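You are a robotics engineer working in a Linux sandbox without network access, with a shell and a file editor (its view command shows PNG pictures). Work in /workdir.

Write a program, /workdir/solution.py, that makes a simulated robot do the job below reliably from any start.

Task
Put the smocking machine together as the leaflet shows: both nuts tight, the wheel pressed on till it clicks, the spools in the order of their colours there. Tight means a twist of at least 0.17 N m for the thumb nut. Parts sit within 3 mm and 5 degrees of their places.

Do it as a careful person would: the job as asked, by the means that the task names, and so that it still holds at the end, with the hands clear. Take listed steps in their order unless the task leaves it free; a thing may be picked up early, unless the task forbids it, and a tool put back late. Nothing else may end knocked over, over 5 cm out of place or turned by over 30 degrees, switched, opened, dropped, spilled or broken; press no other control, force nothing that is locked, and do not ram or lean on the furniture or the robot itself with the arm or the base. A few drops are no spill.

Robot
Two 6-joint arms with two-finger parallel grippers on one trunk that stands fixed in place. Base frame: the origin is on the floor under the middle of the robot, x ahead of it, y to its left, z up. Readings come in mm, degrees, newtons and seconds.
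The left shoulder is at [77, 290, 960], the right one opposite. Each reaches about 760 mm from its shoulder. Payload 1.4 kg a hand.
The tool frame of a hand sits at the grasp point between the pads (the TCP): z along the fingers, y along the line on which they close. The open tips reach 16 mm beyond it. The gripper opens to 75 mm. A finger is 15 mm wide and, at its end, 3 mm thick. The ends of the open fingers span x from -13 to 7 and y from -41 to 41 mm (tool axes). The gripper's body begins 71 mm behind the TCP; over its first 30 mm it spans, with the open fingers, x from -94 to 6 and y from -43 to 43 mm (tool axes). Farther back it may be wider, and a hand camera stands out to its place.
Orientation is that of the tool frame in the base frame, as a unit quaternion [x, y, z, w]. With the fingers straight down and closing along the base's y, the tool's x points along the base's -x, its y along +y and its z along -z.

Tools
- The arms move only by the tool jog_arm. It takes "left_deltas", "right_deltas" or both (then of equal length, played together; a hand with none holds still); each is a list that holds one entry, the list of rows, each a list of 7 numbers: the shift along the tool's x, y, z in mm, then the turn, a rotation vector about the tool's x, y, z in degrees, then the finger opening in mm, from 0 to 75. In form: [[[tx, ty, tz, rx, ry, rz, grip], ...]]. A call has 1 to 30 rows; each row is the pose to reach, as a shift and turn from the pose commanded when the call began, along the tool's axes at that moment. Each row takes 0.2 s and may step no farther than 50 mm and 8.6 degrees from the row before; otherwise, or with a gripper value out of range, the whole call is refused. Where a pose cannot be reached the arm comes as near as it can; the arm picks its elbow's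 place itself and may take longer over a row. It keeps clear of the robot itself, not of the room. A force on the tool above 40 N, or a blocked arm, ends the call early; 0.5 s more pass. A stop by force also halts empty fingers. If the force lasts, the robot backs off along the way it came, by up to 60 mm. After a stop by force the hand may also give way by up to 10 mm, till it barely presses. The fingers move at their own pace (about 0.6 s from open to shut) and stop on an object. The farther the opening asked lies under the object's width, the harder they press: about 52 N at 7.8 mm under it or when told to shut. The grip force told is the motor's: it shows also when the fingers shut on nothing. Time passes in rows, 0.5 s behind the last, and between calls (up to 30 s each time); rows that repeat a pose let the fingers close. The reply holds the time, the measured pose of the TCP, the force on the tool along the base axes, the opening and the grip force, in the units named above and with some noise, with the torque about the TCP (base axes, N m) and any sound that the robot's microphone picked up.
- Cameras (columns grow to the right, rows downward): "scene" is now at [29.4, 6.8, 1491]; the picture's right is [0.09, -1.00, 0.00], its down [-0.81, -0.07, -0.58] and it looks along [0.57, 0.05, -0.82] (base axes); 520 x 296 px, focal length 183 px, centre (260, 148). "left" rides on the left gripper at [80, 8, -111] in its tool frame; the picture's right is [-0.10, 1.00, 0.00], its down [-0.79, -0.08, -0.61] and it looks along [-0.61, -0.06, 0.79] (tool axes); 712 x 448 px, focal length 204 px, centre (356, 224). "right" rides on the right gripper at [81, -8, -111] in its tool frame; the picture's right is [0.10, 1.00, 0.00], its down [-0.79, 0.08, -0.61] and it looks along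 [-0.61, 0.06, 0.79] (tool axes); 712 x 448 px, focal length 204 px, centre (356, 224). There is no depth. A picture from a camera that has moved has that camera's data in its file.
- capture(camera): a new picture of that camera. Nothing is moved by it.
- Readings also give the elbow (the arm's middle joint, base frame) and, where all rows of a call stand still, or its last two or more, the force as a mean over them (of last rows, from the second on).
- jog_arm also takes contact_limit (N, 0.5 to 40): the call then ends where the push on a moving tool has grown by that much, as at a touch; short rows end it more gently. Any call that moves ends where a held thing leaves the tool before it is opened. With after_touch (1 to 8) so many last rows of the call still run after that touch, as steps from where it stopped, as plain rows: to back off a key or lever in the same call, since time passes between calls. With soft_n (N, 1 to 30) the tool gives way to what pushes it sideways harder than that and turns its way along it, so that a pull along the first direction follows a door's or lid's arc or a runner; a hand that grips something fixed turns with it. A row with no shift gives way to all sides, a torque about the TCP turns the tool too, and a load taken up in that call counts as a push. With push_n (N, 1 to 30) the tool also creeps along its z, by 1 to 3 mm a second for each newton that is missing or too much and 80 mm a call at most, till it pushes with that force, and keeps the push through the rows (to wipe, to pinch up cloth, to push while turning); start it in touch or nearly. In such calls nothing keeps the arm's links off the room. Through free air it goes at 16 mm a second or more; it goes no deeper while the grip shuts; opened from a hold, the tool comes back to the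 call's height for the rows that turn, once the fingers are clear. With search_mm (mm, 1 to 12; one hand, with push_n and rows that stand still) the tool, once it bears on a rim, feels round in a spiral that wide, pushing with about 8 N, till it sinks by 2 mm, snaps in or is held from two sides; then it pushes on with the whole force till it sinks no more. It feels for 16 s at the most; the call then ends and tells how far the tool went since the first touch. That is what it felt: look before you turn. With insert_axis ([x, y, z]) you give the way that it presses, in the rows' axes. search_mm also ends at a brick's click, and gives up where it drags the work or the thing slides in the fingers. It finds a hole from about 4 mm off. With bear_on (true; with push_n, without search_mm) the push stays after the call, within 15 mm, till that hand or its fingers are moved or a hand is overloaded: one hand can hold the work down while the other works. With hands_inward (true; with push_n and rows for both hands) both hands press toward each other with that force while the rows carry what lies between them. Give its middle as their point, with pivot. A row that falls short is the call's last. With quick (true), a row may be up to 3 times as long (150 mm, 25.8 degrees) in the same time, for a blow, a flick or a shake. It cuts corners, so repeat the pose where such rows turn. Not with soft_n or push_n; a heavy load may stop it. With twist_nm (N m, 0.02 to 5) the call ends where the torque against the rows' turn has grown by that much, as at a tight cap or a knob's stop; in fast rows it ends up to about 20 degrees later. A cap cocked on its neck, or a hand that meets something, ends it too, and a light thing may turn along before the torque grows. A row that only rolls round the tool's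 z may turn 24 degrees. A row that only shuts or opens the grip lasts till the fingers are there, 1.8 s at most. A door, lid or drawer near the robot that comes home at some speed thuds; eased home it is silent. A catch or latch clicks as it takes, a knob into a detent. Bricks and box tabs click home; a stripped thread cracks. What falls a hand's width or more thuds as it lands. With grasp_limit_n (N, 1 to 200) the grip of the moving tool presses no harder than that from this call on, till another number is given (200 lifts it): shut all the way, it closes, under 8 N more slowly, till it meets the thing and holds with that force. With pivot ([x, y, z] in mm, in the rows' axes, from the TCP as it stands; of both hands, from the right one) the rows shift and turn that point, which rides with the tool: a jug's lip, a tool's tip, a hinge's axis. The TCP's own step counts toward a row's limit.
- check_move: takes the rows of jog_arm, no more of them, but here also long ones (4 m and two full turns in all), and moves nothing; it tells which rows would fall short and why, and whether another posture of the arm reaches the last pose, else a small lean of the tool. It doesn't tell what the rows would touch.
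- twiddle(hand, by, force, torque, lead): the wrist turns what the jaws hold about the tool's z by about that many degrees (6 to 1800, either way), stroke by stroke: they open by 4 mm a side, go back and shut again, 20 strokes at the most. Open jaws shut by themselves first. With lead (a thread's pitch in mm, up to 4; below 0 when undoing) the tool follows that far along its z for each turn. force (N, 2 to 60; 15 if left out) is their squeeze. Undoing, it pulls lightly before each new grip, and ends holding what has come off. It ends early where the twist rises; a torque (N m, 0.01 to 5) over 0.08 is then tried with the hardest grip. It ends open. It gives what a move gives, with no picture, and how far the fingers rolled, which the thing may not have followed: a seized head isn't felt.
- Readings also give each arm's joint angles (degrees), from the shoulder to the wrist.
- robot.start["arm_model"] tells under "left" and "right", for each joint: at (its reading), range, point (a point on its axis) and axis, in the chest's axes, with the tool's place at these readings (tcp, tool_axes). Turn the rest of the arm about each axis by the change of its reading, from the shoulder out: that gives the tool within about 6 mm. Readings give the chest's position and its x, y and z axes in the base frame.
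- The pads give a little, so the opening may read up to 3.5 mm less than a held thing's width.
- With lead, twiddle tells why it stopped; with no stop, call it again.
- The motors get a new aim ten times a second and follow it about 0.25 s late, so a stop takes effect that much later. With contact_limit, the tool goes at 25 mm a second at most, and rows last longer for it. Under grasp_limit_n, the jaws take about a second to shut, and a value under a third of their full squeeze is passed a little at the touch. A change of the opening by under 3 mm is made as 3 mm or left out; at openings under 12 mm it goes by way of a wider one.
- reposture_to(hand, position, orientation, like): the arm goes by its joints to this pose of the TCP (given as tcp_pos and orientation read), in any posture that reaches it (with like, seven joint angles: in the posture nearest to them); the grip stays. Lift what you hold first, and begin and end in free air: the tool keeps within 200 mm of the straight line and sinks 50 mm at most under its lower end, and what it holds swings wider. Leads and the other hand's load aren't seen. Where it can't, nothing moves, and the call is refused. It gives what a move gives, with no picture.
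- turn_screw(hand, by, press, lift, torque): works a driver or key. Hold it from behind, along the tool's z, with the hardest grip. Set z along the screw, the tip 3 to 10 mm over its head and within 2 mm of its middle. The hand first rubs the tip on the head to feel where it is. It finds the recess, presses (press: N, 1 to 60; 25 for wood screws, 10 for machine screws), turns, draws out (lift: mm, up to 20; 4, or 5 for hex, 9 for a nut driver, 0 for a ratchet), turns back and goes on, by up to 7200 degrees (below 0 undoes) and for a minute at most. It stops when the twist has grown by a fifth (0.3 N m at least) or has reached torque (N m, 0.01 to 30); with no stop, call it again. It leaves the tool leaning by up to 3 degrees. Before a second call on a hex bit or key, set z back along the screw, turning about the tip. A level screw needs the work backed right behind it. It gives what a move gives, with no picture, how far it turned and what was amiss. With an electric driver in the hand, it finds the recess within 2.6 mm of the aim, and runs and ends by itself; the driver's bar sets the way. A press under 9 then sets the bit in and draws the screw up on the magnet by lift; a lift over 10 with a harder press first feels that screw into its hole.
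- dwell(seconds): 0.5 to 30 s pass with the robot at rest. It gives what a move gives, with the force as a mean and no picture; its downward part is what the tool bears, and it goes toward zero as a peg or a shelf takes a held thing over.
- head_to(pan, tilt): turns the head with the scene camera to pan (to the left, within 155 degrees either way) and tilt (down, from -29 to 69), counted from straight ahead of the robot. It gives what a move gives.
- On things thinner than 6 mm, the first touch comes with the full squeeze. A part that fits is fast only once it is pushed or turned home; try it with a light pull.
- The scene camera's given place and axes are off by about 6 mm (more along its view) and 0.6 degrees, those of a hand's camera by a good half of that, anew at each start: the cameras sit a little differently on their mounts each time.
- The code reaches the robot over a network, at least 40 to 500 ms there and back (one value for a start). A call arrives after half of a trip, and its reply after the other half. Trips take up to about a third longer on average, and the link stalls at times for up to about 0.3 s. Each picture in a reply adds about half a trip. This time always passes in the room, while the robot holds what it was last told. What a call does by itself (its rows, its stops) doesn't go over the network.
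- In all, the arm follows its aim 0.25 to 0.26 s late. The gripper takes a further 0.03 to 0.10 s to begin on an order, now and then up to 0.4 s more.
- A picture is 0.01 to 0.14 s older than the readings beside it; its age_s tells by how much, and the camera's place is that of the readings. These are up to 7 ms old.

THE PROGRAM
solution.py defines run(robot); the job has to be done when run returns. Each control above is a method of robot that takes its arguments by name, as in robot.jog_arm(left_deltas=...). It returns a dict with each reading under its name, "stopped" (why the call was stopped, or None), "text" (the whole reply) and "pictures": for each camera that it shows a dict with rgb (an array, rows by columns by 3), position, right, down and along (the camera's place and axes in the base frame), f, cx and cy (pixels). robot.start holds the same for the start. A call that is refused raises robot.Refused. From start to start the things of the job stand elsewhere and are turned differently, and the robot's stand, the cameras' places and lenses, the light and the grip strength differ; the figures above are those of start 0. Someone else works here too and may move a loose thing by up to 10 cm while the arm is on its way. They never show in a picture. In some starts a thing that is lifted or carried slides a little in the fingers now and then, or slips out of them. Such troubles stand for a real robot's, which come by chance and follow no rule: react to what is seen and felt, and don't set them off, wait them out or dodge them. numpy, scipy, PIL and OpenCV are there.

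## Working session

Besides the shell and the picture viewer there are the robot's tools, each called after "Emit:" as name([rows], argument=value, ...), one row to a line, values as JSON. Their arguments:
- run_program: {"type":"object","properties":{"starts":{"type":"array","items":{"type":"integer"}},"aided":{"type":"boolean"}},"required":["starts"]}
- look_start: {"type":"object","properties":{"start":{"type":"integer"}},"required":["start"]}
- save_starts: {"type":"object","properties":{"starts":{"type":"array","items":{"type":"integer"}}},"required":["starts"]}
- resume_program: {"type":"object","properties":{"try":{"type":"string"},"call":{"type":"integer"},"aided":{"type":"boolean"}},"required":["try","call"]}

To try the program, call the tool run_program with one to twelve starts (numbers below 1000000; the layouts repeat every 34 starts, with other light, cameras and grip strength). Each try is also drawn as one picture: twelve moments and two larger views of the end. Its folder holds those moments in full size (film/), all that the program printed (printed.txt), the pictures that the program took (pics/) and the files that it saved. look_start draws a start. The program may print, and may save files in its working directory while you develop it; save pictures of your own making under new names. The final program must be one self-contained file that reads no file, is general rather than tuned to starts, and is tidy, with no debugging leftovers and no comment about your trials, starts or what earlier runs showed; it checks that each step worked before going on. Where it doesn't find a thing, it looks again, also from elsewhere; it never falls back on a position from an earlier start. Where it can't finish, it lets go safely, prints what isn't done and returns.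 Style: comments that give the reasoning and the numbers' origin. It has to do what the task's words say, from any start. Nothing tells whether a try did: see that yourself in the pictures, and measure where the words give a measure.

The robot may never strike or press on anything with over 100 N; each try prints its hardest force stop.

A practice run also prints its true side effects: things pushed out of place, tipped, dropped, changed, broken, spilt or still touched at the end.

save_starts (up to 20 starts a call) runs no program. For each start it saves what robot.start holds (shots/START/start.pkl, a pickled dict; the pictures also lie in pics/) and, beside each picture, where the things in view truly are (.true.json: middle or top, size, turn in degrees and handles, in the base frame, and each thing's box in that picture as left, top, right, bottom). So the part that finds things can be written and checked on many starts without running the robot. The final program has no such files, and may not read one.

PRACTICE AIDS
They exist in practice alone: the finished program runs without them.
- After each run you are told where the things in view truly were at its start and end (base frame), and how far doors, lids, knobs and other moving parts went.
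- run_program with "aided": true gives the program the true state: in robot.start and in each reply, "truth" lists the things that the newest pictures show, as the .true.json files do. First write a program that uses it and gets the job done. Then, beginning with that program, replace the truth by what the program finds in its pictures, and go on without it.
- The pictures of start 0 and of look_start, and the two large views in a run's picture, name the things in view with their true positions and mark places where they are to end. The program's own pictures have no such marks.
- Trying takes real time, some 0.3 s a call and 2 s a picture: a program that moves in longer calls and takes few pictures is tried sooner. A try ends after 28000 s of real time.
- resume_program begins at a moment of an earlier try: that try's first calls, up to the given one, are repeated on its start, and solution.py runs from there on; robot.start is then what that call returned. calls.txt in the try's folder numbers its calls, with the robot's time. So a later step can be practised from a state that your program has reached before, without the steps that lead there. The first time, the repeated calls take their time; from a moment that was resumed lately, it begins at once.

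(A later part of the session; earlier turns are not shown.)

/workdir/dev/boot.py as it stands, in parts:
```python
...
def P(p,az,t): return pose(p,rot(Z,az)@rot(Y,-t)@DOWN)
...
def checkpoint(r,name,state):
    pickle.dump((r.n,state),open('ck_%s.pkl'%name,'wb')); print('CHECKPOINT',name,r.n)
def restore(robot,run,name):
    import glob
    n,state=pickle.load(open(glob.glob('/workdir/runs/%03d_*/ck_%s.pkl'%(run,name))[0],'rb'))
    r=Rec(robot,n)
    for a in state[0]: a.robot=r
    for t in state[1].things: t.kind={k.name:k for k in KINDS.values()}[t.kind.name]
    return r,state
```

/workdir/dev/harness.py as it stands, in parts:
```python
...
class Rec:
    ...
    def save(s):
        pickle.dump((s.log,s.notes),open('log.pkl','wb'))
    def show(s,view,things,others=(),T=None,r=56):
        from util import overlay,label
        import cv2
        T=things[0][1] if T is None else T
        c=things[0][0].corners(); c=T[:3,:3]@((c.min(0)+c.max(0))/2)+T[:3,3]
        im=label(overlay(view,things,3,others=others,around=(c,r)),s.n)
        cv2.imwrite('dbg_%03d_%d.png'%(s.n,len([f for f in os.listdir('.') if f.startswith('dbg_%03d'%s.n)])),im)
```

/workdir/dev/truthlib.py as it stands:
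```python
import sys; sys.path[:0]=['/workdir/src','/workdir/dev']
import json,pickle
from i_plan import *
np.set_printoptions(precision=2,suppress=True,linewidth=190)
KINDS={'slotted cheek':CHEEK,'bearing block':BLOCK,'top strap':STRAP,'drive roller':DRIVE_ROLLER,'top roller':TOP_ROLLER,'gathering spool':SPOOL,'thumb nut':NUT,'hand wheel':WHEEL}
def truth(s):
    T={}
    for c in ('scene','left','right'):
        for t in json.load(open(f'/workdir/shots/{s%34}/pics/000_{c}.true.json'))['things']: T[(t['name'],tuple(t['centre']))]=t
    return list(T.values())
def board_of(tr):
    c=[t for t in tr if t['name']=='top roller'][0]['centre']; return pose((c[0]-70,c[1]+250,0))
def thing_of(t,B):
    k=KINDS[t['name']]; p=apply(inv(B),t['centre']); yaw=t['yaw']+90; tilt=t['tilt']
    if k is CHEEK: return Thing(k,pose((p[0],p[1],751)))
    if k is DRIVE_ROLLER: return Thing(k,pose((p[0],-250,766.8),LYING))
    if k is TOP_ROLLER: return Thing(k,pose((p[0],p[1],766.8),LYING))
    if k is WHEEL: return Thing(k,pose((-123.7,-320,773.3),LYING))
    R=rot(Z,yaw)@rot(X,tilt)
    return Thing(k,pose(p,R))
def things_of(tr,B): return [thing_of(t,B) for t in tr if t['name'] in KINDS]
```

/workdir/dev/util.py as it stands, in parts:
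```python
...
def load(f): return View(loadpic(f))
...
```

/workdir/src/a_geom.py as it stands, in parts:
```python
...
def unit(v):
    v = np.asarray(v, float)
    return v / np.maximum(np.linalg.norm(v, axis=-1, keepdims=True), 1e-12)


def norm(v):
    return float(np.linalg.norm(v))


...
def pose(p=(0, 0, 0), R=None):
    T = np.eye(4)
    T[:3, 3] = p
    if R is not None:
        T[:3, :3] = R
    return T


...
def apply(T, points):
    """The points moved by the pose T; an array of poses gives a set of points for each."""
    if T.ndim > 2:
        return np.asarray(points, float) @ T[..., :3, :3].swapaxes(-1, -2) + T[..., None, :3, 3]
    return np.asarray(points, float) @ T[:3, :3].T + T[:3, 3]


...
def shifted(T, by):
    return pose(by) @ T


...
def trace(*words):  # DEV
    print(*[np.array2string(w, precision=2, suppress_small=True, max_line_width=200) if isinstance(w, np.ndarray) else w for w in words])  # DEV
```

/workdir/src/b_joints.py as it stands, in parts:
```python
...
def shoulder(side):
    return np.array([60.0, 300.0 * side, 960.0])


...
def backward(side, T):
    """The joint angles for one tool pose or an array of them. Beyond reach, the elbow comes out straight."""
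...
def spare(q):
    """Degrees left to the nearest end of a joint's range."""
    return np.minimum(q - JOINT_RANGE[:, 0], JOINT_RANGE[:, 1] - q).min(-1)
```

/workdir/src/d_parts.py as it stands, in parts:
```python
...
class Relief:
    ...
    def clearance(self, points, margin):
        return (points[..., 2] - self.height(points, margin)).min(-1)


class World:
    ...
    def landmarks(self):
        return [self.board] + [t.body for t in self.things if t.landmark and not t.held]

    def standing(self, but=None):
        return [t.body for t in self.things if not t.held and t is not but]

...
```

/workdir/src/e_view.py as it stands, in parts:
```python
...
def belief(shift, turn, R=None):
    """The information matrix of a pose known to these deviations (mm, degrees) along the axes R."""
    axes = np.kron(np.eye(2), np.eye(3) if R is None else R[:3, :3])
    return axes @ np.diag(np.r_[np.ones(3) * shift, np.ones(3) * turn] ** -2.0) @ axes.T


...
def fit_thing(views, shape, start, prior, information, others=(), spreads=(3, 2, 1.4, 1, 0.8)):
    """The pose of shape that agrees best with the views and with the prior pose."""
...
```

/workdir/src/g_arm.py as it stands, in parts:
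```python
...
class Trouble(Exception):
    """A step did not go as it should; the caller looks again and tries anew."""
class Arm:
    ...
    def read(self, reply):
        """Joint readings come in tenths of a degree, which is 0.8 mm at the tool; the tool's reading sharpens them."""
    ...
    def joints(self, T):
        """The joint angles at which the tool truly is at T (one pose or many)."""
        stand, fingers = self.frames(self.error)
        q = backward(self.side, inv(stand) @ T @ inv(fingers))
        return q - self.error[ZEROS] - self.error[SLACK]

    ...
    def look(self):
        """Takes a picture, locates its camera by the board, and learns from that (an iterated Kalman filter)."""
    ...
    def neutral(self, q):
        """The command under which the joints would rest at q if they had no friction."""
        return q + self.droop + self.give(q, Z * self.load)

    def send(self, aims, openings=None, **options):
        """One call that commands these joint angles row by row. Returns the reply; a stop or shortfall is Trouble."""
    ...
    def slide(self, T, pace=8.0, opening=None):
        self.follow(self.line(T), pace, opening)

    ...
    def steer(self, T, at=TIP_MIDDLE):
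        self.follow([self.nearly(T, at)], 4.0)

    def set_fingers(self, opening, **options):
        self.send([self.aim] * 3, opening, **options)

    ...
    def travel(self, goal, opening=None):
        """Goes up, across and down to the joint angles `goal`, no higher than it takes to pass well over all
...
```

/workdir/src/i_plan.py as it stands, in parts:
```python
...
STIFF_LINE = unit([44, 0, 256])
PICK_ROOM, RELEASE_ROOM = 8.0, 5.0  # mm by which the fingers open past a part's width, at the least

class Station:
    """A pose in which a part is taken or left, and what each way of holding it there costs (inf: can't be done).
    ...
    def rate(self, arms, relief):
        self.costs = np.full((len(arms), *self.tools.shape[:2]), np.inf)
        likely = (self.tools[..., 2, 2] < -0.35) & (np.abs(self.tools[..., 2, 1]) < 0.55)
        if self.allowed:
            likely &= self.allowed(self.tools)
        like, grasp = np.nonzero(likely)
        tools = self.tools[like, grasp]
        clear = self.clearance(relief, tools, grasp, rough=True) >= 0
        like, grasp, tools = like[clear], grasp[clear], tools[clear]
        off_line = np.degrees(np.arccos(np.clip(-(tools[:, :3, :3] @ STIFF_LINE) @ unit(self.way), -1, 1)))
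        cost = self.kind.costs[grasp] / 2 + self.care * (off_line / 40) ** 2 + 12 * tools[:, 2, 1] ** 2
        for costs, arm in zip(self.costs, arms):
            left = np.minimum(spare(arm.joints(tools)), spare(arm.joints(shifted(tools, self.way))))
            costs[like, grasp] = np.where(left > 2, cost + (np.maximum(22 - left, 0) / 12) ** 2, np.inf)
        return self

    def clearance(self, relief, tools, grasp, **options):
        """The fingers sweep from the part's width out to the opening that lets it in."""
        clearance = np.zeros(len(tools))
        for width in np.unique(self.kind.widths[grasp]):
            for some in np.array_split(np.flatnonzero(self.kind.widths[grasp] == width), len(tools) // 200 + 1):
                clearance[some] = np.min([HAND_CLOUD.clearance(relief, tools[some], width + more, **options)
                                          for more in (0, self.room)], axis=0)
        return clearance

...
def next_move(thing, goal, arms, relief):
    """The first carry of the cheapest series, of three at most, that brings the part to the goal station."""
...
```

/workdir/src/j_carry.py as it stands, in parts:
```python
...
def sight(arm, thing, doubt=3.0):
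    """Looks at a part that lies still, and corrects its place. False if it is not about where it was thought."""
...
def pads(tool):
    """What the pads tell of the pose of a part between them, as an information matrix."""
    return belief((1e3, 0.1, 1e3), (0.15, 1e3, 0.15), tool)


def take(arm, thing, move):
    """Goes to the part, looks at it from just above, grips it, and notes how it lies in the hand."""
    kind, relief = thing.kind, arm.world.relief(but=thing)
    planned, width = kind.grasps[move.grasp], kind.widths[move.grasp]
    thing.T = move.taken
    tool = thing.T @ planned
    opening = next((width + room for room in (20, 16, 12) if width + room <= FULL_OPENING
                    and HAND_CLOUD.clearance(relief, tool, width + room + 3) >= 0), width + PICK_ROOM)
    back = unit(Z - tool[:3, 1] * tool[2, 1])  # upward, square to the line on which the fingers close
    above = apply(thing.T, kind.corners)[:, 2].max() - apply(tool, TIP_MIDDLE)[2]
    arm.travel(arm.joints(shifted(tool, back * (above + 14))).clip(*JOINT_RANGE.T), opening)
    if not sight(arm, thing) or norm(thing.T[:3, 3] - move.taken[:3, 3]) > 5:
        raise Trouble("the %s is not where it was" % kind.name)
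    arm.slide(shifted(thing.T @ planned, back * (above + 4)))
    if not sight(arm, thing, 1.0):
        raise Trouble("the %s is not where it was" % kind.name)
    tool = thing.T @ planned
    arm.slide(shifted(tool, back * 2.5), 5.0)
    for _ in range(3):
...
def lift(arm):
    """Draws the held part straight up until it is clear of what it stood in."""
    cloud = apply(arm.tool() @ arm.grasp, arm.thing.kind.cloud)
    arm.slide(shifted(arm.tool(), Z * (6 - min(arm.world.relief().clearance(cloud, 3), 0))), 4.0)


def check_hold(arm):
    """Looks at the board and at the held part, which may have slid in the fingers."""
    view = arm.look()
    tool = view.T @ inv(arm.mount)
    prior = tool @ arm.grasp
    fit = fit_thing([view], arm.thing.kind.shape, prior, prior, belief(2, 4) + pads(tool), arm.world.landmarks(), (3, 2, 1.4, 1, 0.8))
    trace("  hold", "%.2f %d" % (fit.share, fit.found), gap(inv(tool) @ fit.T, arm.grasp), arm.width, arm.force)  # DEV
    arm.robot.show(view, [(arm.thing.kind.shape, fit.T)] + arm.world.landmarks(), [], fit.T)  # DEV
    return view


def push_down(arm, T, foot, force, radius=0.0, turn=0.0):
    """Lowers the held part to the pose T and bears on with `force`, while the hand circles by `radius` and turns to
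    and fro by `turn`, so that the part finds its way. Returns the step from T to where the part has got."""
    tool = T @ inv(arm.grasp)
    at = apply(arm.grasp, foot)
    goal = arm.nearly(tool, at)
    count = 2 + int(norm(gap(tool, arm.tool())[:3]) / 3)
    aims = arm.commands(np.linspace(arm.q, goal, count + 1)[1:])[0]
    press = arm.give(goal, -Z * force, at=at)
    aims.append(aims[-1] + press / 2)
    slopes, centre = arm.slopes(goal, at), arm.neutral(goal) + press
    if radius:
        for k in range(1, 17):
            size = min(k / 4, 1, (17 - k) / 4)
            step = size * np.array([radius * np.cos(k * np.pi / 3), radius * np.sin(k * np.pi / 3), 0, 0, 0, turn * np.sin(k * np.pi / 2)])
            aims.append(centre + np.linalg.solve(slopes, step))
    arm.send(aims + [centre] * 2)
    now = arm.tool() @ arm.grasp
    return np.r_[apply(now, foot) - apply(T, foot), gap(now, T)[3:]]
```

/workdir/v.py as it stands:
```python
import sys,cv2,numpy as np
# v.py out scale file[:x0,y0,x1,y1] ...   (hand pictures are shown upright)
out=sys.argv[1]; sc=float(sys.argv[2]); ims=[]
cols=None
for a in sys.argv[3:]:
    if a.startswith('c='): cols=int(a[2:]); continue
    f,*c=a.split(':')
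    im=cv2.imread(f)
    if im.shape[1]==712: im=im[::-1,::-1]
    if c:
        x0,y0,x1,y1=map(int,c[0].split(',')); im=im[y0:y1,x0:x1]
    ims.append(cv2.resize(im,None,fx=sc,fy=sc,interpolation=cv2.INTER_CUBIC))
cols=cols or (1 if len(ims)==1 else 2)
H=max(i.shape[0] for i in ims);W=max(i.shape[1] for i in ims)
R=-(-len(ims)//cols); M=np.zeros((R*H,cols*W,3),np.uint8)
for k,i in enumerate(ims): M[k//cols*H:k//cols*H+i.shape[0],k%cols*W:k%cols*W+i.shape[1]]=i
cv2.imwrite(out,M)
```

View /tmp/a.png

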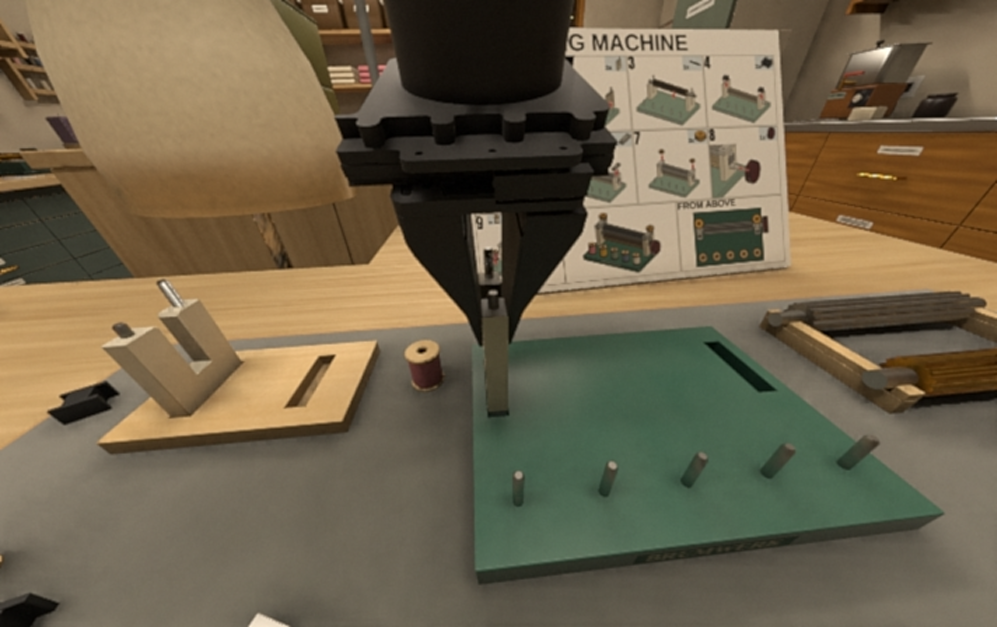

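```bash
cd /workdir && python - <<'E'
import re
s=open('src/j_carry.py').read()
a=s.index('def check_hold'); b=s.index('def push_down')
s=s[:a]+'''def check_hold(arm):
    """Looks at the board and at the held part, which may have slid in the fingers."""
    view = arm.look()
    tool = view.T @ inv(arm.mount)
    prior = tool @ arm.grasp
    others = [arm.world.board] + arm.world.standing()
    fit = fit_thing([view], arm.thing.kind.shape, prior, prior, belief(0.6, 1.5) + pads(tool), others, (3, 2, 1.4, 1, 0.8))
    trace("  hold", "%.2f %d" % (fit.share, fit.found), gap(inv(tool) @ fit.T, arm.grasp), arm.width, arm.force)  # DEV
    arm.robot.show(view, [(arm.thing.kind.shape, fit.T)] + arm.world.landmarks(), [], fit.T)  # DEV
    arm.grasp = inv(tool) @ fit.T
    return view


def release(arm):
    """Takes the strain off the held part, lets go of it and draws the fingers up past it."""
    thing, tool, relief = arm.thing, arm.tool(), arm.world.relief()
    opening = next((arm.width + room for room in (16, 12, 9) if arm.width + room <= FULL_OPENING
                    and HAND_CLOUD.clearance(relief, tool, arm.width + room + 2) >= 0), arm.width + RELEASE_ROOM + 1)
    arm.load = 0.0
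    arm.send([arm.neutral(arm.q)] * 2)
    thing.T, thing.held, arm.thing = arm.tool() @ arm.grasp, False, None
    arm.set_fingers(opening)
    above = apply(thing.T, thing.kind.corners)[:, 2].max() - apply(tool, TIP_MIDDLE)[2]
    arm.slide(shifted(tool, unit(Z - tool[:3, 1] * tool[2, 1]) * (above + 10)), 5.0)


'''+s[b:]
open('src/j_carry.py','w').write(s)
E
cat > src/k_seat.py <<'E'
from j_carry import *
# ----------------------------------------------------------------------------
# Fitting a part into its place from above
# ----------------------------------------------------------------------------


class Place:
    """Where a part belongs. rims: the heights over that pose at which it has to find its way into or onto
    something; foot: the point of it that does so first; stir: the radius (mm) in which it feels for the way."""

    def __init__(self, kind, T, rims, foot, stir):
        self.kind, self.T, self.rims, self.foot, self.stir = kind, T, rims, np.array(foot, float), stir


def seat(arm, T, place, short=0.0):
    foot = apply(inv(T), place.foot)

    def over(height, offset=0 * Z):
        return shifted(T, Z * height + offset) @ inv(arm.grasp)

    arm.travel(arm.joints(over(place.rims[0] + 12)))
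    check_hold(arm)
    for rim in place.rims:
        for offset in np.array([0 * X, 0 * X, X, -X, Y, -Y, 2 * X, -2 * X]) * 1.2:
            arm.slide(over(rim + 3, offset), 4.0)
            check_hold(arm)
            for _ in range(3):
                arm.steer(over(rim + 2.5, offset), apply(arm.grasp, foot))
                miss = apply(arm.tool() @ arm.grasp, foot) - place.foot - offset
                trace("  over", miss, gap(arm.tool() @ arm.grasp, T)[3:])  # DEV
                if norm(miss[:2]) < 0.7:
                    break
            got = push_down(arm, shifted(T, Z * (rim - 2) + offset), foot, 3.0, place.stir, place.stir / 4)
            trace("  rim", rim, offset, got, arm.force)  # DEV
            if got[2] < 0.3:
                break
        else:
            raise Trouble("the %s does not go in" % place.kind.name)
    for stir in (0, place.stir, place.stir):
        got = push_down(arm, shifted(T, Z * short), foot, 3.0, stir)
        trace("  seat", got, arm.force)  # DEV
        if got[2] < 1.2:
            break
E
cat > dev/job1.py <<'E'
from boot import *
from k_seat import *
D=CHEEK_FOOT+34
PL=[Place(CHEEK,pose((25,y,CHEEK_FOOT)),(12,),(25,y,CHEEK_FOOT),3) for y in (-85,85)]
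PL+=[Place(DRIVE_ROLLER,pose((25,0,D),LYING),(35,),(25,0,D),0)]
PL+=[Place(BLOCK,pose((25,y,D+13)),(27,),(25,y,D+6),3) for y in (-85,85)]
PL+=[Place(TOP_ROLLER,pose((25,0,D+26),LYING),(9,),(25,0,D+26),0)]
PL+=[Place(STRAP,pose((25,y,D+37.3)),(17.5,7.7),(41.5,y,D+33),3) for y in (-85,85)]
def home(a):
    q=backward(a.side,P((330,400*a.side,950),0,0))
    if np.abs(a.q-q).max()>8: a.travel(q)
def do(r,arms,w,pl):
    th=min([t for t in w.things if t.kind is pl.kind and not t.fitted],key=lambda t:norm(t.T[:3,3]-pl.T[:3,3]))
    while True:
        goal=Station(pl.kind,pl.T,Z*(pl.rims[0]+12),RELEASE_ROOM,4.0)
        m=next_move(th,goal,arms,w.relief(th)); a=m.arm
        print('=====',pl.kind.name,pl.T[:3,3],a.name,m.cost,'call',r.n)
        for b in arms:
            if b is not a: home(b)
        take(a,th,m); lift(a); check_hold(a)
        if m.end is goal: break
        a.travel(a.joints(shifted(m.left,Z*8)@inv(a.grasp))); check_hold(a)
        print(push_down(a,m.left,0*Z,2)); release(a); sight(a,th)
    seat(a,m.left,pl); release(a)
    view=a.look()
    f=fit_thing([view],th.kind.shape,m.left,m.left,belief((1.5,1.5,1),2),[w.board]+w.standing(th),(3,2,1.4,1,.8))
    r.show(view,[(th.kind.shape,f.T)],[w.board]+w.standing(th))
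    print('SEATED %.2f'%f.share,gap(f.T,m.left),'released',gap(th.T,m.left))
    th.T=m.left; th.fitted=True; th.landmark=True
    tr=[t for t in r.truth or [] if KINDS.get(t['name']) is th.kind]
    print([(t['centre'],t['yaw'],t['tilt']) for t in tr])
E
cat > solution.py <<'E'
import sys; sys.path[:0]=['/workdir/src','/workdir/dev']
from job1 import *
def run(robot):
    r,(arms,w)=restore(robot,14,'boot')
    try:
        for k,pl in enumerate(PL):
            do(r,arms,w,pl); checkpoint(r,'s%d'%k,(arms,w))
    finally: r.save()
E
```

```text
(no output)
```

Emit:
resume_program(try="014_start7", call=35, aided=true)

```text
start 7: the program crashed; ended at 83 s after 2 calls; force stops 0; side effects: none; picture: runs/016_start7/film.png
truly, at the start (base frame, mm): slotted cheek middle [510.0, 185.0, 793.0], turned -90.0 degrees; bearing block middle [389.0, 179.0, 756.0], turned -164.0 degrees; top strap middle [255.0, 134.0, 744.0], turned -17.0 degrees; slotted cheek middle [510.0, 115.0, 793.0], turned -90.0 degrees; bearing block middle [510.0, 270.0, 756.0], turned 30.0 degrees; top strap middle [373.0, 61.0, 753.0], turned -20.0 degrees; drive roller middle [460.0, -360.0, 767.0], turned 180.0 degrees; top roller middle [530.0, -350.0, 767.0], turned 180.0 degrees; gathering spool middle [510.0, 34.0, 764.0], turned 101.0 degrees; gathering spool middle [384.0, 280.0, 764.0], turned 41.0 degrees; gathering spool middle [330.0, 50.0, 764.0], turned -90.0 degrees; gathering spool middle [306.0, 203.0, 764.0], turned -90.0 degrees; gathering spool middle [410.0, 222.0, 764.0], turned -76.0 degrees; thumb nut middle [360.0, -255.0, 756.0], turned -135.0 degrees; thumb nut middle [313.0, -181.0, 756.0], turned -173.0 degrees; hand wheel middle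 [336.0, -420.0, 773.0], turned 180.0 degrees
truly, at the end (base frame, mm): slotted cheek middle [510.0, 185.0, 793.0], turned -90.0 degrees; bearing block middle [389.0, 179.0, 756.0], turned -164.0 degrees; top strap middle [255.0, 134.0, 744.0], turned -17.0 degrees; slotted cheek middle [510.0, 115.0, 793.0], turned -90.0 degrees; bearing block middle [510.0, 270.0, 756.0], turned 30.0 degrees; top strap middle [373.0, 61.0, 753.0], turned -20.0 degrees; drive roller middle [460.0, -360.0, 767.0], turned 180.0 degrees; top roller middle [530.0, -350.0, 767.0], turned 180.0 degrees; gathering spool middle [510.0, 34.0, 764.0], turned 101.0 degrees; gathering spool middle [384.0, 280.0, 764.0], turned 41.0 degrees; gathering spool middle [330.0, 50.0, 764.0], turned -90.0 degrees; gathering spool middle [306.0, 203.0, 764.0], turned -90.0 degrees; gathering spool middle [410.0, 222.0, 764.0], turned -76.0 degrees; thumb nut middle [360.0, -255.0, 756.0], turned -135.0 degrees; thumb nut middle [313.0, -181.0, 756.0], turned -173.0 degrees; hand wheel middle [336.0, -420.0, 773.0], turned 180.0 degrees
===== cheek [ 25. -85. 753.] right 2.8219057306690156 call 35
travel [ 0.16  1.19 -1.97  2.1   0.31  0.18] [ 1.  1. -1. -1.  1.  1.] [-5.2 -7.8 -0.3]
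look right 0.90 1730 [-4.86 -5.89 -4.63 -0.5   0.31 -0.18]
sight cheek 0.74 363 [-0.81  0.54 -0.03 -0.07  0.43  0.03]
Traceback (most recent call last):
  File "solution.py", line 7, in run
    do(r,arms,w,pl); checkpoint(r,'s%d'%k,(arms,w))
    ~~^^^^^^^^^^^^^
  File "/workdir/dev/job1.py", line 20, in do
    take(a,th,m); lift(a); check_hold(a)
    ~~~~^^^^^^^^
  File "/workdir/src/j_carry.py", line 50, in take
    arm.slide(shifted(thing.T @ planned, back * (above + 4)))
    ~~~~~~~~~^^^^^^^^^^^^^^^^^^^^^^^^^^^^^^^^^^^^^^^^^^^^^^^^
  File "/workdir/src/g_arm.py", line 191, in slide
    self.follow(self.line(T), pace, opening)
                ~~~~~~~~~^^^
  File "/workdir/src/g_arm.py", line 187, in line
    raise Trouble("the %s arm does not reach there" % self.name)
g_arm.Trouble: the right arm does not reach there
```

```bash
cd /workdir && export OMP_NUM_THREADS=1 && cat > /tmp/t.py <<'E'
import sys; sys.path[:0]=['/workdir/src','/workdir/dev']
from job1 import *
log,_=pickle.load(open('runs/016_start7/log.pkl','rb'))
for n,name,k,q in log:
    print(n,name,q.get('text','')[:900])
n,(arms,w)=pickle.load(open('runs/014_start7/ck_boot.pkl','rb'))
for a in arms: print(a.name,a.error,a.droop,a.q,a.aim)
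pl=PL[0]
th=min([t for t in w.things if t.kind is pl.kind and not t.fitted],key=lambda t:norm(t.T[:3,3]-pl.T[:3,3]))
goal=Station(pl.kind,pl.T,Z*(pl.rims[0]+12),RELEASE_ROOM,4.0)
m=next_move(th,goal,arms,w.relief(th)); a=m.arm
print(a.joints(m.taken@CHEEK.grasps[m.grasp]),a.joints(shifted(m.taken@CHEEK.grasps[m.grasp],Z*56)),a.joints(m.left@CHEEK.grasps[m.grasp]))
E
python /tmp/t.py
```

```text
36 jog_arm clock: 82.1
left_tcp_pos: [328.1, 399.0, 950.6]
left_orientation: [-0.002, 1.0, -0.004, 0.002]
left_force: [1.7, 0.5, -0.9]
left_moment: [0.06, -0.02, 0.04]
left_gripper_width: 74.9
left_grip_force: 0.1
left_joint angles: [-17.9, 12.4, 0.0, 97.5, 70.1, 89.6, -17.7]
left_elbow: [132.9, 323.1, 1218.0]
right_tcp_pos: [489.6, 127.1, 874.8]
right_orientation: [0.02, 0.948, 0.043, 0.315]
right_force: [-5.2, -7.8, -0.3]
right_moment: [0.07, 0.01, 0.13]
right_gripper_width: 31.6
right_grip_force: 0.1
right_joint angles: [48.5, 69.3, 0.0, 24.2, 57.3, 113.7, 44.6]
right_elbow: [237.2, -100.1, 1053.0]
right joints allow a turn about the tool's z of: [70.0, 0.0]
chest position: [0.0, -0.2, 960.1]
chest axes: [[1.0, 0.0, 0.0], [0.0, 1.0, 0.0], [0.0, 0.0, 1.0]]
head pan, tilt: [-2.7, 62.0]
37 capture taken
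left [  0.11   0.16  -0.2   -3.12   1.09  -3.18 -26.51  -0.58  -2.18   0.53  -0.69  -0.41   0.35   0.17   0.04   0.03   0.01   0.01   0.    -0.    -0.    -0.     0.     0.  ] [ 0.03 -0.05 -0.07 -0.02  0.01 -0.02] [-17.73  12.59  97.43  69.99  89.76 -17.42] [-17.78  12.41  97.29  70.56  89.48 -18.19]
right [ 0.02  0.7   0.37  2.91  0.8  -1.3   1.13  5.56 -2.94 -0.19 -1.2   0.06 -0.13 -0.1   1.09 -0.12  0.1  -0.    0.    0.    0.   -0.   -0.   -0.  ] [ 0.03  0.01 -0.01 -0.05  0.01  0.02] [-17.71  12.77  96.83  70.4   90.09 -17.55] [-17.78  12.5   96.78  70.6   89.52 -18.17]
[ 48.63  67.94  39.43  44.72 113.97  44.83] [ 48.53  70.51  21.56  59.97 113.93  44.72] [ 18.24  23.26 121.63  -1.42  99.29  16.81]
```

```bash
cd /workdir && python - <<'E'
s=open('src/i_plan.py').read()
old=s[s.index("        for costs, arm in zip(self.costs, arms):"):s.index("        return self\n\n    def clearance")]
new='''        over = tools.copy()
        over[:, 2, 3] += self.rise(tools) + HOVER
        for costs, arm in zip(self.costs, arms):
            q = arm.joints(np.array([tools, shifted(tools, self.way), over]))
            left = spare(q).min(0)
            # The straighter the elbow, the more the hand scatters toward and away from the shoulder.
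            strain = (np.maximum(22 - left, 0) / 12) ** 2 + self.care * (np.maximum(70 - q[0, :, 2], 0) / 40) ** 2
            costs[like, grasp] = np.where(left > 2, cost + strain, np.inf)
'''
s=s.replace(old,new)
s=s.replace('''    def clearance(self, relief, tools, grasp, **options):''','''    def rise(self, tools):
        """How far the fingertips have to rise to be level with the part's top."""
        return apply(self.T, self.kind.corners)[:, 2].max() - apply(tools, [TIP_MIDDLE])[..., 0, 2]

    def clearance(self, relief, tools, grasp, **options):''')
s=s.replace("PICK_ROOM, RELEASE_ROOM = 8.0","HOVER = 12.0  # mm over a part from which it is looked at\nPICK_ROOM, RELEASE_ROOM = 8.0")
open('src/i_plan.py','w').write(s)
s=open('src/j_carry.py').read()
s=s.replace("above + 14","above + HOVER")
open('src/j_carry.py','w').write(s)
E
export OMP_NUM_THREADS=1; python /tmp/t.py | tail -1; python dev/t31.py 7 3 20
```

```text
[ 49.8   62.86  51.2   34.48 117.9   44.18] [ 49.69  60.8   42.4   45.29 117.85  44.07] [ 19.01  21.63 127.14 -10.09 101.06  16.54]
== 7 [ 460. -100.]
cheek     | r c4.0 [az0 t45 s0]->[az0 t45 s0] d0.0 0.1s
cheek     | l c0.6 [az0 t20 s0]->[az0 t20 s0] d0.0 0.1s
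roller    | r c0.0 [az90 t9 s0]->[az90 t9 s0] d0.0 0.4s
 block    | l c10.7 [az-74 t9 s0]->[az0 t9 s0] d0.0 at [-160.   20.  756.] | r c1.7 [az0 t9 s0]->[az0 t9 s0] d1.0 6.1s
 block    | l c2.7 [az-60 t24 s0]->[az0 t24 s0] d1.2 0.2s
roller    | r c0.0 [az90 t9 s0]->[az90 t9 s0] d0.0 0.6s
 strap    | r c4.1 [az-20 t5 s0]->[az90 t5 s0] d4.0 0.2s
 strap    | r c16.9 [az73 t34 s0]->[az0 t34 s0] d0.8 at [ -20. -240.  753.] | r c5.4 [az-90 t20 s0]->[az90 t20 s0] d4.5 6.3s
mb nut    | r c0.0 [az45 t9 s0]->[az-59 t9 s0] d0.0 0.9s
mb nut    | r c0.7 [az7 t25 s0]->[az30 t25 s0] d0.0 0.9s
 wheel    | r c3.2 [az-90 t-35 s0]->[az-90 t-35 s0] d0.0 0.4s
spool     | r c0.0 [az150 t10 s0]->[az130 t10 s0] d0.0 2.5s
spool     | l c1.4 [az-99 t29 s0]->[az10 t29 s0] d0.0 1.3s
spool     | l c0.6 [az-19 t20 s0]->[az-49 t20 s0] d0.0 2.0s
spool     | l c1.3 [az64 t29 s0]->[az-49 t29 s0] d0.0 1.8s
spool     | l c2.5 [az10 t30 s0]->[az-49 t30 s0] d0.0 1.9s
== 3 [510. -50.]
cheek     | l c7.9 [az0 t54 s0]->[az0 t54 s0] d0.0 0.1s
cheek     | l c0.8 [az0 t25 s0]->[az0 t25 s0] d0.0 0.1s
roller    | r c0.9 [az90 t14 s0]->[az92 t14 s-10] d0.0 0.4s
 block    | l c16.7 [az1 t25 s0]->[az15 t-9 s0] d5.0 at [-160.   60.  756.] | r c2.2 [az105 t15 s0]->[az0 t15 s0] d1.2 6.1s
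 block    | l c2.9 [az-59 t25 s0]->[az0 t25 s0] d1.2 0.2s
roller    | r c1.5 [az93 t19 s-10]->[az93 t19 s-10] d0.0 0.5s
 strap    | r c5.3 [az104 t-4 s0]->[az-90 t-4 s0] d4.0 0.2s
 strap    | l c7.6 [az-54 t35 s0]->[az-90 t35 s0] d4.8 0.2s
mb nut    | r c0.5 [az-78 t20 s0]->[az20 t20 s0] d0.0 0.6s
mb nut    | l c1.4 [az-60 t30 s0]->[az-30 t30 s0] d0.0 0.7s
 wheel    | r c3.2 [az-90 t-35 s0]->[az-90 t-35 s0] d0.0 0.3s
spool     | l c0.3 [az-8 t19 s0]->[az-19 t20 s0] d0.0 1.4s
spool     | r c0.1 [az105 t15 s0]->[az30 t15 s0] d0.0 1.7s
spool     | l c0.6 [az0 t20 s0]->[az-40 t20 s0] d0.0 1.8s
spool     | l c1.2 [az67 t25 s0]->[az-40 t25 s0] d0.0 1.8s
spool     | l c2.0 [az57 t30 s0]->[az-50 t30 s0] d0.0 2.0s
== 20 [560.   0.]
cheek     | l c6.5 [az0 t49 s0]->[az0 t49 s0] d0.0 0.1s
cheek     | l c1.3 [az0 t29 s0]->[az0 t29 s0] d0.0 0.1s
roller    | r c3.8 [az90 t24 s0]->[az99 t23 s-19] d0.0 0.3s
 block    | l c13.2 [az-14 t15 s0]->[az0 t15 s0] d0.0 at [-160.   50.  756.] | r c4.1 [az0 t24 s0]->[az0 t24 s0] d1.2 6.1s
 block    | l c4.1 [az-47 t24 s0]->[az0 t24 s0] d1.2 0.2s
roller    | r c6.2 [az99 t23 s-19]->[az99 t23 s-19] d0.8 0.4s
 strap    | r c24.5 [az110 t5 s0]->[az14 t5 s0] d0.0 at [-150. -190.  753.] | r c14.8 [az105 t-35 s0]->[az-90 t-35 s0] d4.5 11.7s
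 strap    | l c24.7 [az31 t14 s0]->[az-60 t14 s0] d0.2 at [-150.   30.  753.] | l c14.8 [az-150 t-35 s0]->[az90 t-35 s0] d4.5 11.7s
mb nut    | r c2.1 [az-62 t35 s0]->[az20 t34 s0] d0.0 0.6s
mb nut    | r c5.9 [az8 t49 s0]->[az39 t49 s0] d0.0 0.6s
 wheel    | r c3.6 [az-90 t-35 s0]->[az-83 t-34 s10] d0.0 0.3s
spool     | l c0.2 [az-105 t14 s0]->[az-40 t14 s0] d0.0 1.6s
spool     | l c2.2 [az-69 t35 s0]->[az0 t35 s0] d0.0 0.8s
spool     | l c0.8 [az-40 t25 s0]->[az-30 t25 s0] d0.0 1.3s
spool     | l c1.4 [az-17 t30 s0]->[az-49 t30 s0] d0.0 1.5s
spool     | l c2.2 [az-60 t35 s0]->[az-20 t35 s0] d0.0 1.6s
```

Emit:
resume_program(try="014_start7", call=35, aided=true)

```text
start 7: the program crashed; ended at 215 s after 61 calls; force stops 0; side effects: none; picture: runs/017_start7/film.png
truly, at the start (base frame, mm): slotted cheek middle [510.0, 185.0, 793.0], turned -90.0 degrees; bearing block middle [389.0, 179.0, 756.0], turned -164.0 degrees; top strap middle [255.0, 134.0, 744.0], turned -17.0 degrees; slotted cheek middle [510.0, 115.0, 793.0], turned -90.0 degrees; bearing block middle [510.0, 270.0, 756.0], turned 30.0 degrees; top strap middle [373.0, 61.0, 753.0], turned -20.0 degrees; drive roller middle [460.0, -360.0, 767.0], turned 180.0 degrees; top roller middle [530.0, -350.0, 767.0], turned 180.0 degrees; gathering spool middle [510.0, 34.0, 764.0], turned 101.0 degrees; gathering spool middle [384.0, 280.0, 764.0], turned 41.0 degrees; gathering spool middle [330.0, 50.0, 764.0], turned -90.0 degrees; gathering spool middle [306.0, 203.0, 764.0], turned -90.0 degrees; gathering spool middle [410.0, 222.0, 764.0], turned -76.0 degrees; thumb nut middle [360.0, -255.0, 756.0], turned -135.0 degrees; thumb nut middle [313.0, -181.0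, 756.0], turned -173.0 degrees; hand wheel middle [336.0, -420.0, 773.0], turned 180.0 degrees
truly, at the end (base frame, mm): slotted cheek middle [485.0, -15.0, 795.0], turned -90.0 degrees; bearing block middle [389.0, 179.0, 756.0], turned -164.0 degrees; top strap middle [255.0, 134.0, 744.0], turned -17.0 degrees; slotted cheek middle [485.0, -185.0, 795.0], turned -91.0 degrees; bearing block middle [510.0, 270.0, 756.0], turned 30.0 degrees; top strap middle [373.0, 61.0, 753.0], turned -20.0 degrees; drive roller middle [460.0, -360.0, 767.0], turned 0.0 degrees; top roller middle [530.0, -350.0, 767.0], turned 180.0 degrees; gathering spool middle [510.0, 34.0, 764.0], turned 101.0 degrees; gathering spool middle [384.0, 280.0, 764.0], turned 41.0 degrees; gathering spool middle [330.0, 50.0, 764.0], turned -90.0 degrees; gathering spool middle [306.0, 203.0, 764.0], turned -90.0 degrees; gathering spool middle [410.0, 222.0, 764.0], turned -76.0 degrees; thumb nut middle [360.0, -255.0, 756.0], turned -135.0 degrees; thumb nut middle [313.0, -181.0, 756.0], turned -173.0 degrees; hand wheel middle [336.0, -420.0, 773.0], turned 180.0 degrees
.29  0.12]
  over [ 2.31 -1.51 15.56] [-0.42 -0.19  0.21]
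  over [-0.98 -0.1  13.78] [-0.08  0.22  0.11]
  rim 12 [0. 0. 0.] [-0.33 -0.42 -1.85 -0.17  0.25  0.11] [-6.4  6.2 -2.1]
  seat [-0.29  0.33  0.52 -0.31 -0.02  0.16] [-2.5  1.1  2.9]
look left 0.83 3035 [0.11 0.32 0.06 0.07 0.07 0.  ]
SEATED 0.68 [ 0.48 -0.17  0.89 -0.63 -0.96 -0.17] released [ 0.28 -0.35  0.78 -0.35 -0.06  0.16]
[([485.0, -15.0, 795.0], -90.0, 0), ([485.0, -185.0, 795.0], -91.0, 0)]
CHECKPOINT s1 84
===== drive roller [ 25.   0. 787.] right 0.00019154190473687926 call 84
travel [ 0.27  0.19 -0.12 -0.16  0.1   0.18] [-1. -1.  1.  1. -1. -1.] [5.6 1.9 1.4]
travel [-0.14 -0.34  0.16 -0.13 -0.26 -0.29] [ 1.  1.  1. -1. -1. -1.] [-3.8 -0.2  2.2]
look right 0.87 1417 [-0.44 -0.63 -0.66 -0.09  0.16 -0.05]
sight drive roller 0.71 415 [ 0.45 -0.01 -0.21  0.18 -0.   -0.17]
look right 0.88 1393 [ 0.11  0.03 -0.57 -0.06  0.08  0.03]
sight drive roller 0.75 417 [-0.01  0.11 -0.28  0.24  0.    0.09]
  at part [ 0.55 -0.28 -0.41  0.06 -0.   -0.07]
  width 25.0 25.3 [-0.1   0.46  2.39]
look right 0.84 1101 [ 0.09  1.35 -0.44 -0.07  0.16  0.14]
  held 0.77 408 [ 0.24  0.08 -0.25  0.05  0.   -0.04] [ 0.23  0.08 -0.25  0.05  0.16  0.04]
look right 0.86 1212 [ 0.17  0.27 -0.33 -0.05 -0.02  0.03]
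  hold 0.74 435 [-0.06 -0.03  0.21  0.01 -0.03  0.05] 25.0 [ 0.6 -0.1 -7.8]
Traceback (most recent call last):
  File "solution.py", line 7, in run
    do(r,arms,w,pl); checkpoint(r,'s%d'%k,(arms,w))
    ~~^^^^^^^^^^^^^
  File "/workdir/dev/job1.py", line 24, in do
    seat(a,m.left,pl); release(a)
    ~~~~^^^^^^^^^^^^^
  File "/workdir/src/k_seat.py", line 21, in seat
    arm.travel(arm.joints(over(place.rims[0] + 12)))
    ~~~~~~~~~~^^^^^^^^^^^^^^^^^^^^^^^^^^^^^^^^^^^^^^
  File "/workdir/src/g_arm.py", line 239, in travel
    run = self.follow(np.vstack([up, across, down]), 24.0 if self.thing else 40.0, opening)
  File "/workdir/src/g_arm.py", line 177, in follow
    self.send(aims + aims[-1:], opening)
    ~~~~~~~~~^^^^^^^^^^^^^^^^^^^^^^^^^^^
  File "/workdir/src/g_arm.py", line 148, in send
    raise Trouble("the %s arm stopped: %s" % (self.name, why))
g_arm.Trouble: the right arm stopped: stopped in row 7 (right hand): the held thing left the tool; the commanded pose is now the measured one
```

```bash
cd /workdir && export OMP_NUM_THREADS=1 && head -48 runs/017_start7/printed.txt | cut -c1-150; cat > /tmp/t.py <<'E'
import sys; sys.path[:0]=['/workdir/src','/workdir/dev']
from job1 import *
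log,_=pickle.load(open('runs/017_start7/log.pkl','rb'))
for n,name,k,q in log[-6:]:
    print(n,name,[(a,b) for a,b in q.items() if a.startswith('right') or 'sound' in a or a=='clock'])
print(np.array(log[-1][2]['right_deltas'][0])[:8])
E
python /tmp/t.py; ls runs/017_start7/ | tail -22; python v.py /tmp/a.png 1 runs/017_start7/dbg_0{87,89,93,95}_0.png c=4
```

```text
===== cheek [ 25. -85. 753.] right 3.0840143725780806 call 35
travel [ 0.09  0.44 -0.52  0.38  0.25  0.25] [ 1.  1. -1. -1.  1.  1.] [ -7.  -10.5  -0.7]
look right 0.92 1779 [-0.41 -2.14 -2.57 -0.37  0.29  0.02]
sight cheek 0.75 382 [-0.24 -0.    0.   -0.06  0.14  0.01]
look right 0.92 1784 [-0.05 -0.95 -0.72 -0.08  0.12  0.07]
sight cheek 0.79 404 [-0.52  0.64 -0.02  0.51  0.4   0.41]
  at part [-0.29  0.62 -0.07 -0.13 -0.2   0.02]
  width 11.3 12.0 [2.73 4.5  2.79]
look right 0.90 1759 [-0.52  0.18  0.28 -0.05  0.11  0.12]
  held 0.86 260 [ 0.46  0.02  0.19 -0.04 -0.34  0.03] [ 0.46  0.28  0.19 -0.19 -0.35  0.13]
look right 0.91 1778 [ 0.08 -0.7   0.54 -0.09  0.06 -0.02]
  hold 0.84 320 [-0.36 -0.01  0.15 -0.04 -0.26 -0.09] 11.3 [-0.7 -3.  -3.3]
travel [-0.11 -0.12 -0.18 -0.54  0.29  0.1 ] [ 1.  1.  1. -1. -1. -1.] [-0.7  0.1  1.8]
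look right 0.85 2380 [-0.2   0.99  0.16  0.07 -0.   -0.06]
  hold 0.82 312 [-0.18 -0.02  0.24 -0.01  0.   -0.06] 11.3 [-0.7  0.1  1.8]
look right 0.85 2360 [-0.22  0.49  0.1  -0.02  0.04  0.02]
  hold 0.82 312 [-0.03 -0.01  0.08  0.01 -0.07 -0.01] 11.3 [-0.4  0.9  2.3]
  over [ 1.67  0.41 14.75] [ 0.07  0.23 -0.04]
  over [-0.04  0.9  14.59] [0.03 0.31 0.11]
  over [-1.99 -0.83 12.89] [-0.07  0.59 -0.01]
  rim 12 [0. 0. 0.] [-0.21 -0.63 -2.19  0.14 -0.03 -0.04] [-0.2 -0.2 -2.6]
  seat [-0.03 -0.57  0.4   0.23 -0.17 -0.01] [1.1 0.5 0.4]
look right 0.85 2339 [ 0.22  0.26  0.36 -0.03  0.11 -0.05]
SEATED 0.69 [-0.26  0.37  0.68  0.49 -0.55 -0.07] released [ 0.46 -0.45  0.37  0.21 -0.15 -0.01]
[([510.0, 185.0, 793.0], -90.0, 0), ([485.0, -185.0, 795.0], -91.0, 0)]
CHECKPOINT s0 58
===== cheek [ 25.  85. 753.] left 0.8171082911444615 call 58
travel [ 0.01  0.22  0.03  0.15 -0.07 -0.01] [-1. -1. -1.  1. -1. -1.] [ 0.8  1.  -1.7]
travel [ 0.21  0.12  0.19 -0.06  0.09  0.35] [ 1.  1. -1. -1.  1.  1.] [-1.9  1.4  1.7]
look left 0.90 1806 [ 0.2  -0.27 -0.17 -0.21  0.16  0.14]
sight cheek 0.68 290 [-0.7   0.02  0.01 -0.24  0.2   0.02]
look left 0.90 1806 [ 0.1   0.71  0.42 -0.03 -0.03  0.05]
sight cheek 0.64 274 [-0.09  0.32  0.02  0.28  0.19 -0.26]
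  at part [-1.51 -0.31 -2.25  0.05  0.35 -0.15]
  at part [ 2.86 -0.77  0.82 -0.13 -0.3  -0.07]
  at part [-2.46  0.84 -1.34  0.05  0.34 -0.04]
  width 11.3 12.0 [ 0.46 -0.3  -0.31]
look left 0.90 1714 [-0.59 -0.12  0.27 -0.    0.06 -0.03]
  held 0.65 174 [ 0.91 -0.01  0.24  0.04 -0.41  0.02] [ 0.92  0.07  0.24  0.06 -0.41 -0.1 ]
look left 0.90 1749 [-0.06 -0.02  0.36  0.02  0.03 -0.03]
  hold 0.69 234 [-0.21  0.08 -0.47 -0.11 -0.49  0.13] 11.3 [ 0.9  0.4 -4.2]
travel [-0.1   0.12 -0.52  0.25  0.07  0.12] [ 1.  1.  1. -1.  1.  1.] [ 0.6 -0.2  1.6]
look left 0.83 3098 [-1.09  0.54 -1.74  0.16  0.14  0.  ]
  hold 0.75 255 [-0.09 -0.12  0.27  0.04  0.29 -0.2 ] 11.3 [ 0.6 -0.2  1.6]
look left 0.83 3137 [ 0.03 -0.25  0.04  0.    0.01 -0.03]
  hold 0.69 232 [-0.18 -0.15  0.41  0.06  0.22 -0.19] 11.3 [-2.1  1.9  1. ]
  over [-1.61  0.48 12.14] [-0.06  0.29  0.12]
  over [ 2.31 -1.51 15.56] [-0.42 -0.19  0.21]
91 jog_arm [('clock', 206.1), ('right_tcp_pos', [460.3, -353.6, 774.9]), ('right_orientation', [-0.695, 0.712, 0.05, 0.086]), ('right_force', [1.3, 0.0, 3.1]), ('right_moment', [-0.01, 0.1, 0.0]), ('right_gripper_width', 45.2), ('right_grip_force', 0.0), ('right_joint angles', [-6.1, 39.0, 0.0, 99.8, 39.4, 78.7, -94.6]), ('right_elbow', [245.0, -319.9, 1165.0]), ("right joints allow a turn about the tool's z of", [220.0, -20.0])]
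92 jog_arm [('clock', 207.8), ('right_tcp_pos', [460.3, -353.3, 775.0]), ('right_orientation', [-0.695, 0.712, 0.051, 0.085]), ('right_force', [-0.1, 0.4, 2.0]), ('right_mean force', [-0.1, 0.46, 2.39]), ('right_moment', [0.02, 0.04, -0.01]), ('right_gripper_width', 25.0), ('right_grip_force', 58.3), ('right_joint angles', [-6.1, 39.0, 0.0, 99.9, 39.4, 78.7, -94.6]), ('right_elbow', [245.0, -319.9, 1165.0]), ("right joints allow a turn about the tool's z of", [220.0, -20.0])]
93 capture []
94 jog_arm [('clock', 211.2), ('right_tcp_pos', [461.9, -353.5, 790.2]), ('right_orientation', [-0.696, 0.711, 0.049, 0.087]), ('right_force', [0.6, -0.1, -7.8]), ('right_moment', [-0.01, -0.08, -0.02]), ('right_gripper_width', 25.0), ('right_grip_force', 58.0), ('right_joint angles', [-6.1, 37.3, 0.0, 98.7, 42.0, 78.7, -94.6]), ('right_elbow', [239.0, -319.1, 1170.0]), ("right joints allow a turn about the tool's z of", [220.0, -20.0])]
95 capture []
96 jog_arm [('clock', 215.2), ('right_tcp_pos', [464.8, -354.8, 844.7]), ('right_orientation', [-0.695, 0.712, 0.046, 0.089]), ('right_force', [0.1, 0.2, -0.2]), ('right_moment', [0.01, -0.01, 0.0]), ('right_gripper_width', 0.0), ('right_grip_force', 44.9), ('right_joint angles', [-6.3, 32.1, 0.0, 93.5, 52.0, 78.7, -94.6]), ('right_elbow', [219.0, -316.9, 1183.9]), ("right joints allow a turn about the tool's z of", [220.0, -20.0])]
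[[ -0.05  -0.87  -1.68  -0.    -0.     0.03   0.  ]
 [ -0.96  -1.08  -6.33  -0.     0.     0.03   0.  ]
 [ -2.41  -1.43 -13.78  -0.     0.     0.03   0.  ]
 [ -4.36  -1.89 -23.76   0.     0.     0.03   0.  ]
 [ -6.76  -2.46 -36.02   0.     0.     0.03   0.  ]
 [ -8.41  -2.99 -50.54   0.04   0.01   0.19   0.  ]
 [-11.49  -3.71 -66.62   0.04   0.01   0.2    0.  ]
 [-17.7   -4.74 -82.42  -0.01  -0.01   0.43   0.  ]]
dbg_043_0.png
dbg_045_0.png
dbg_047_0.png
dbg_049_0.png
dbg_058_0.png
dbg_061_0.png
dbg_063_0.png
dbg_069_0.png
dbg_071_0.png
dbg_073_0.png
dbg_075_0.png
dbg_084_0.png
dbg_087_0.png
dbg_089_0.png
dbg_093_0.png
dbg_095_0.png
film
film.png
log.pkl
pics
printed.txt
solution.py
```

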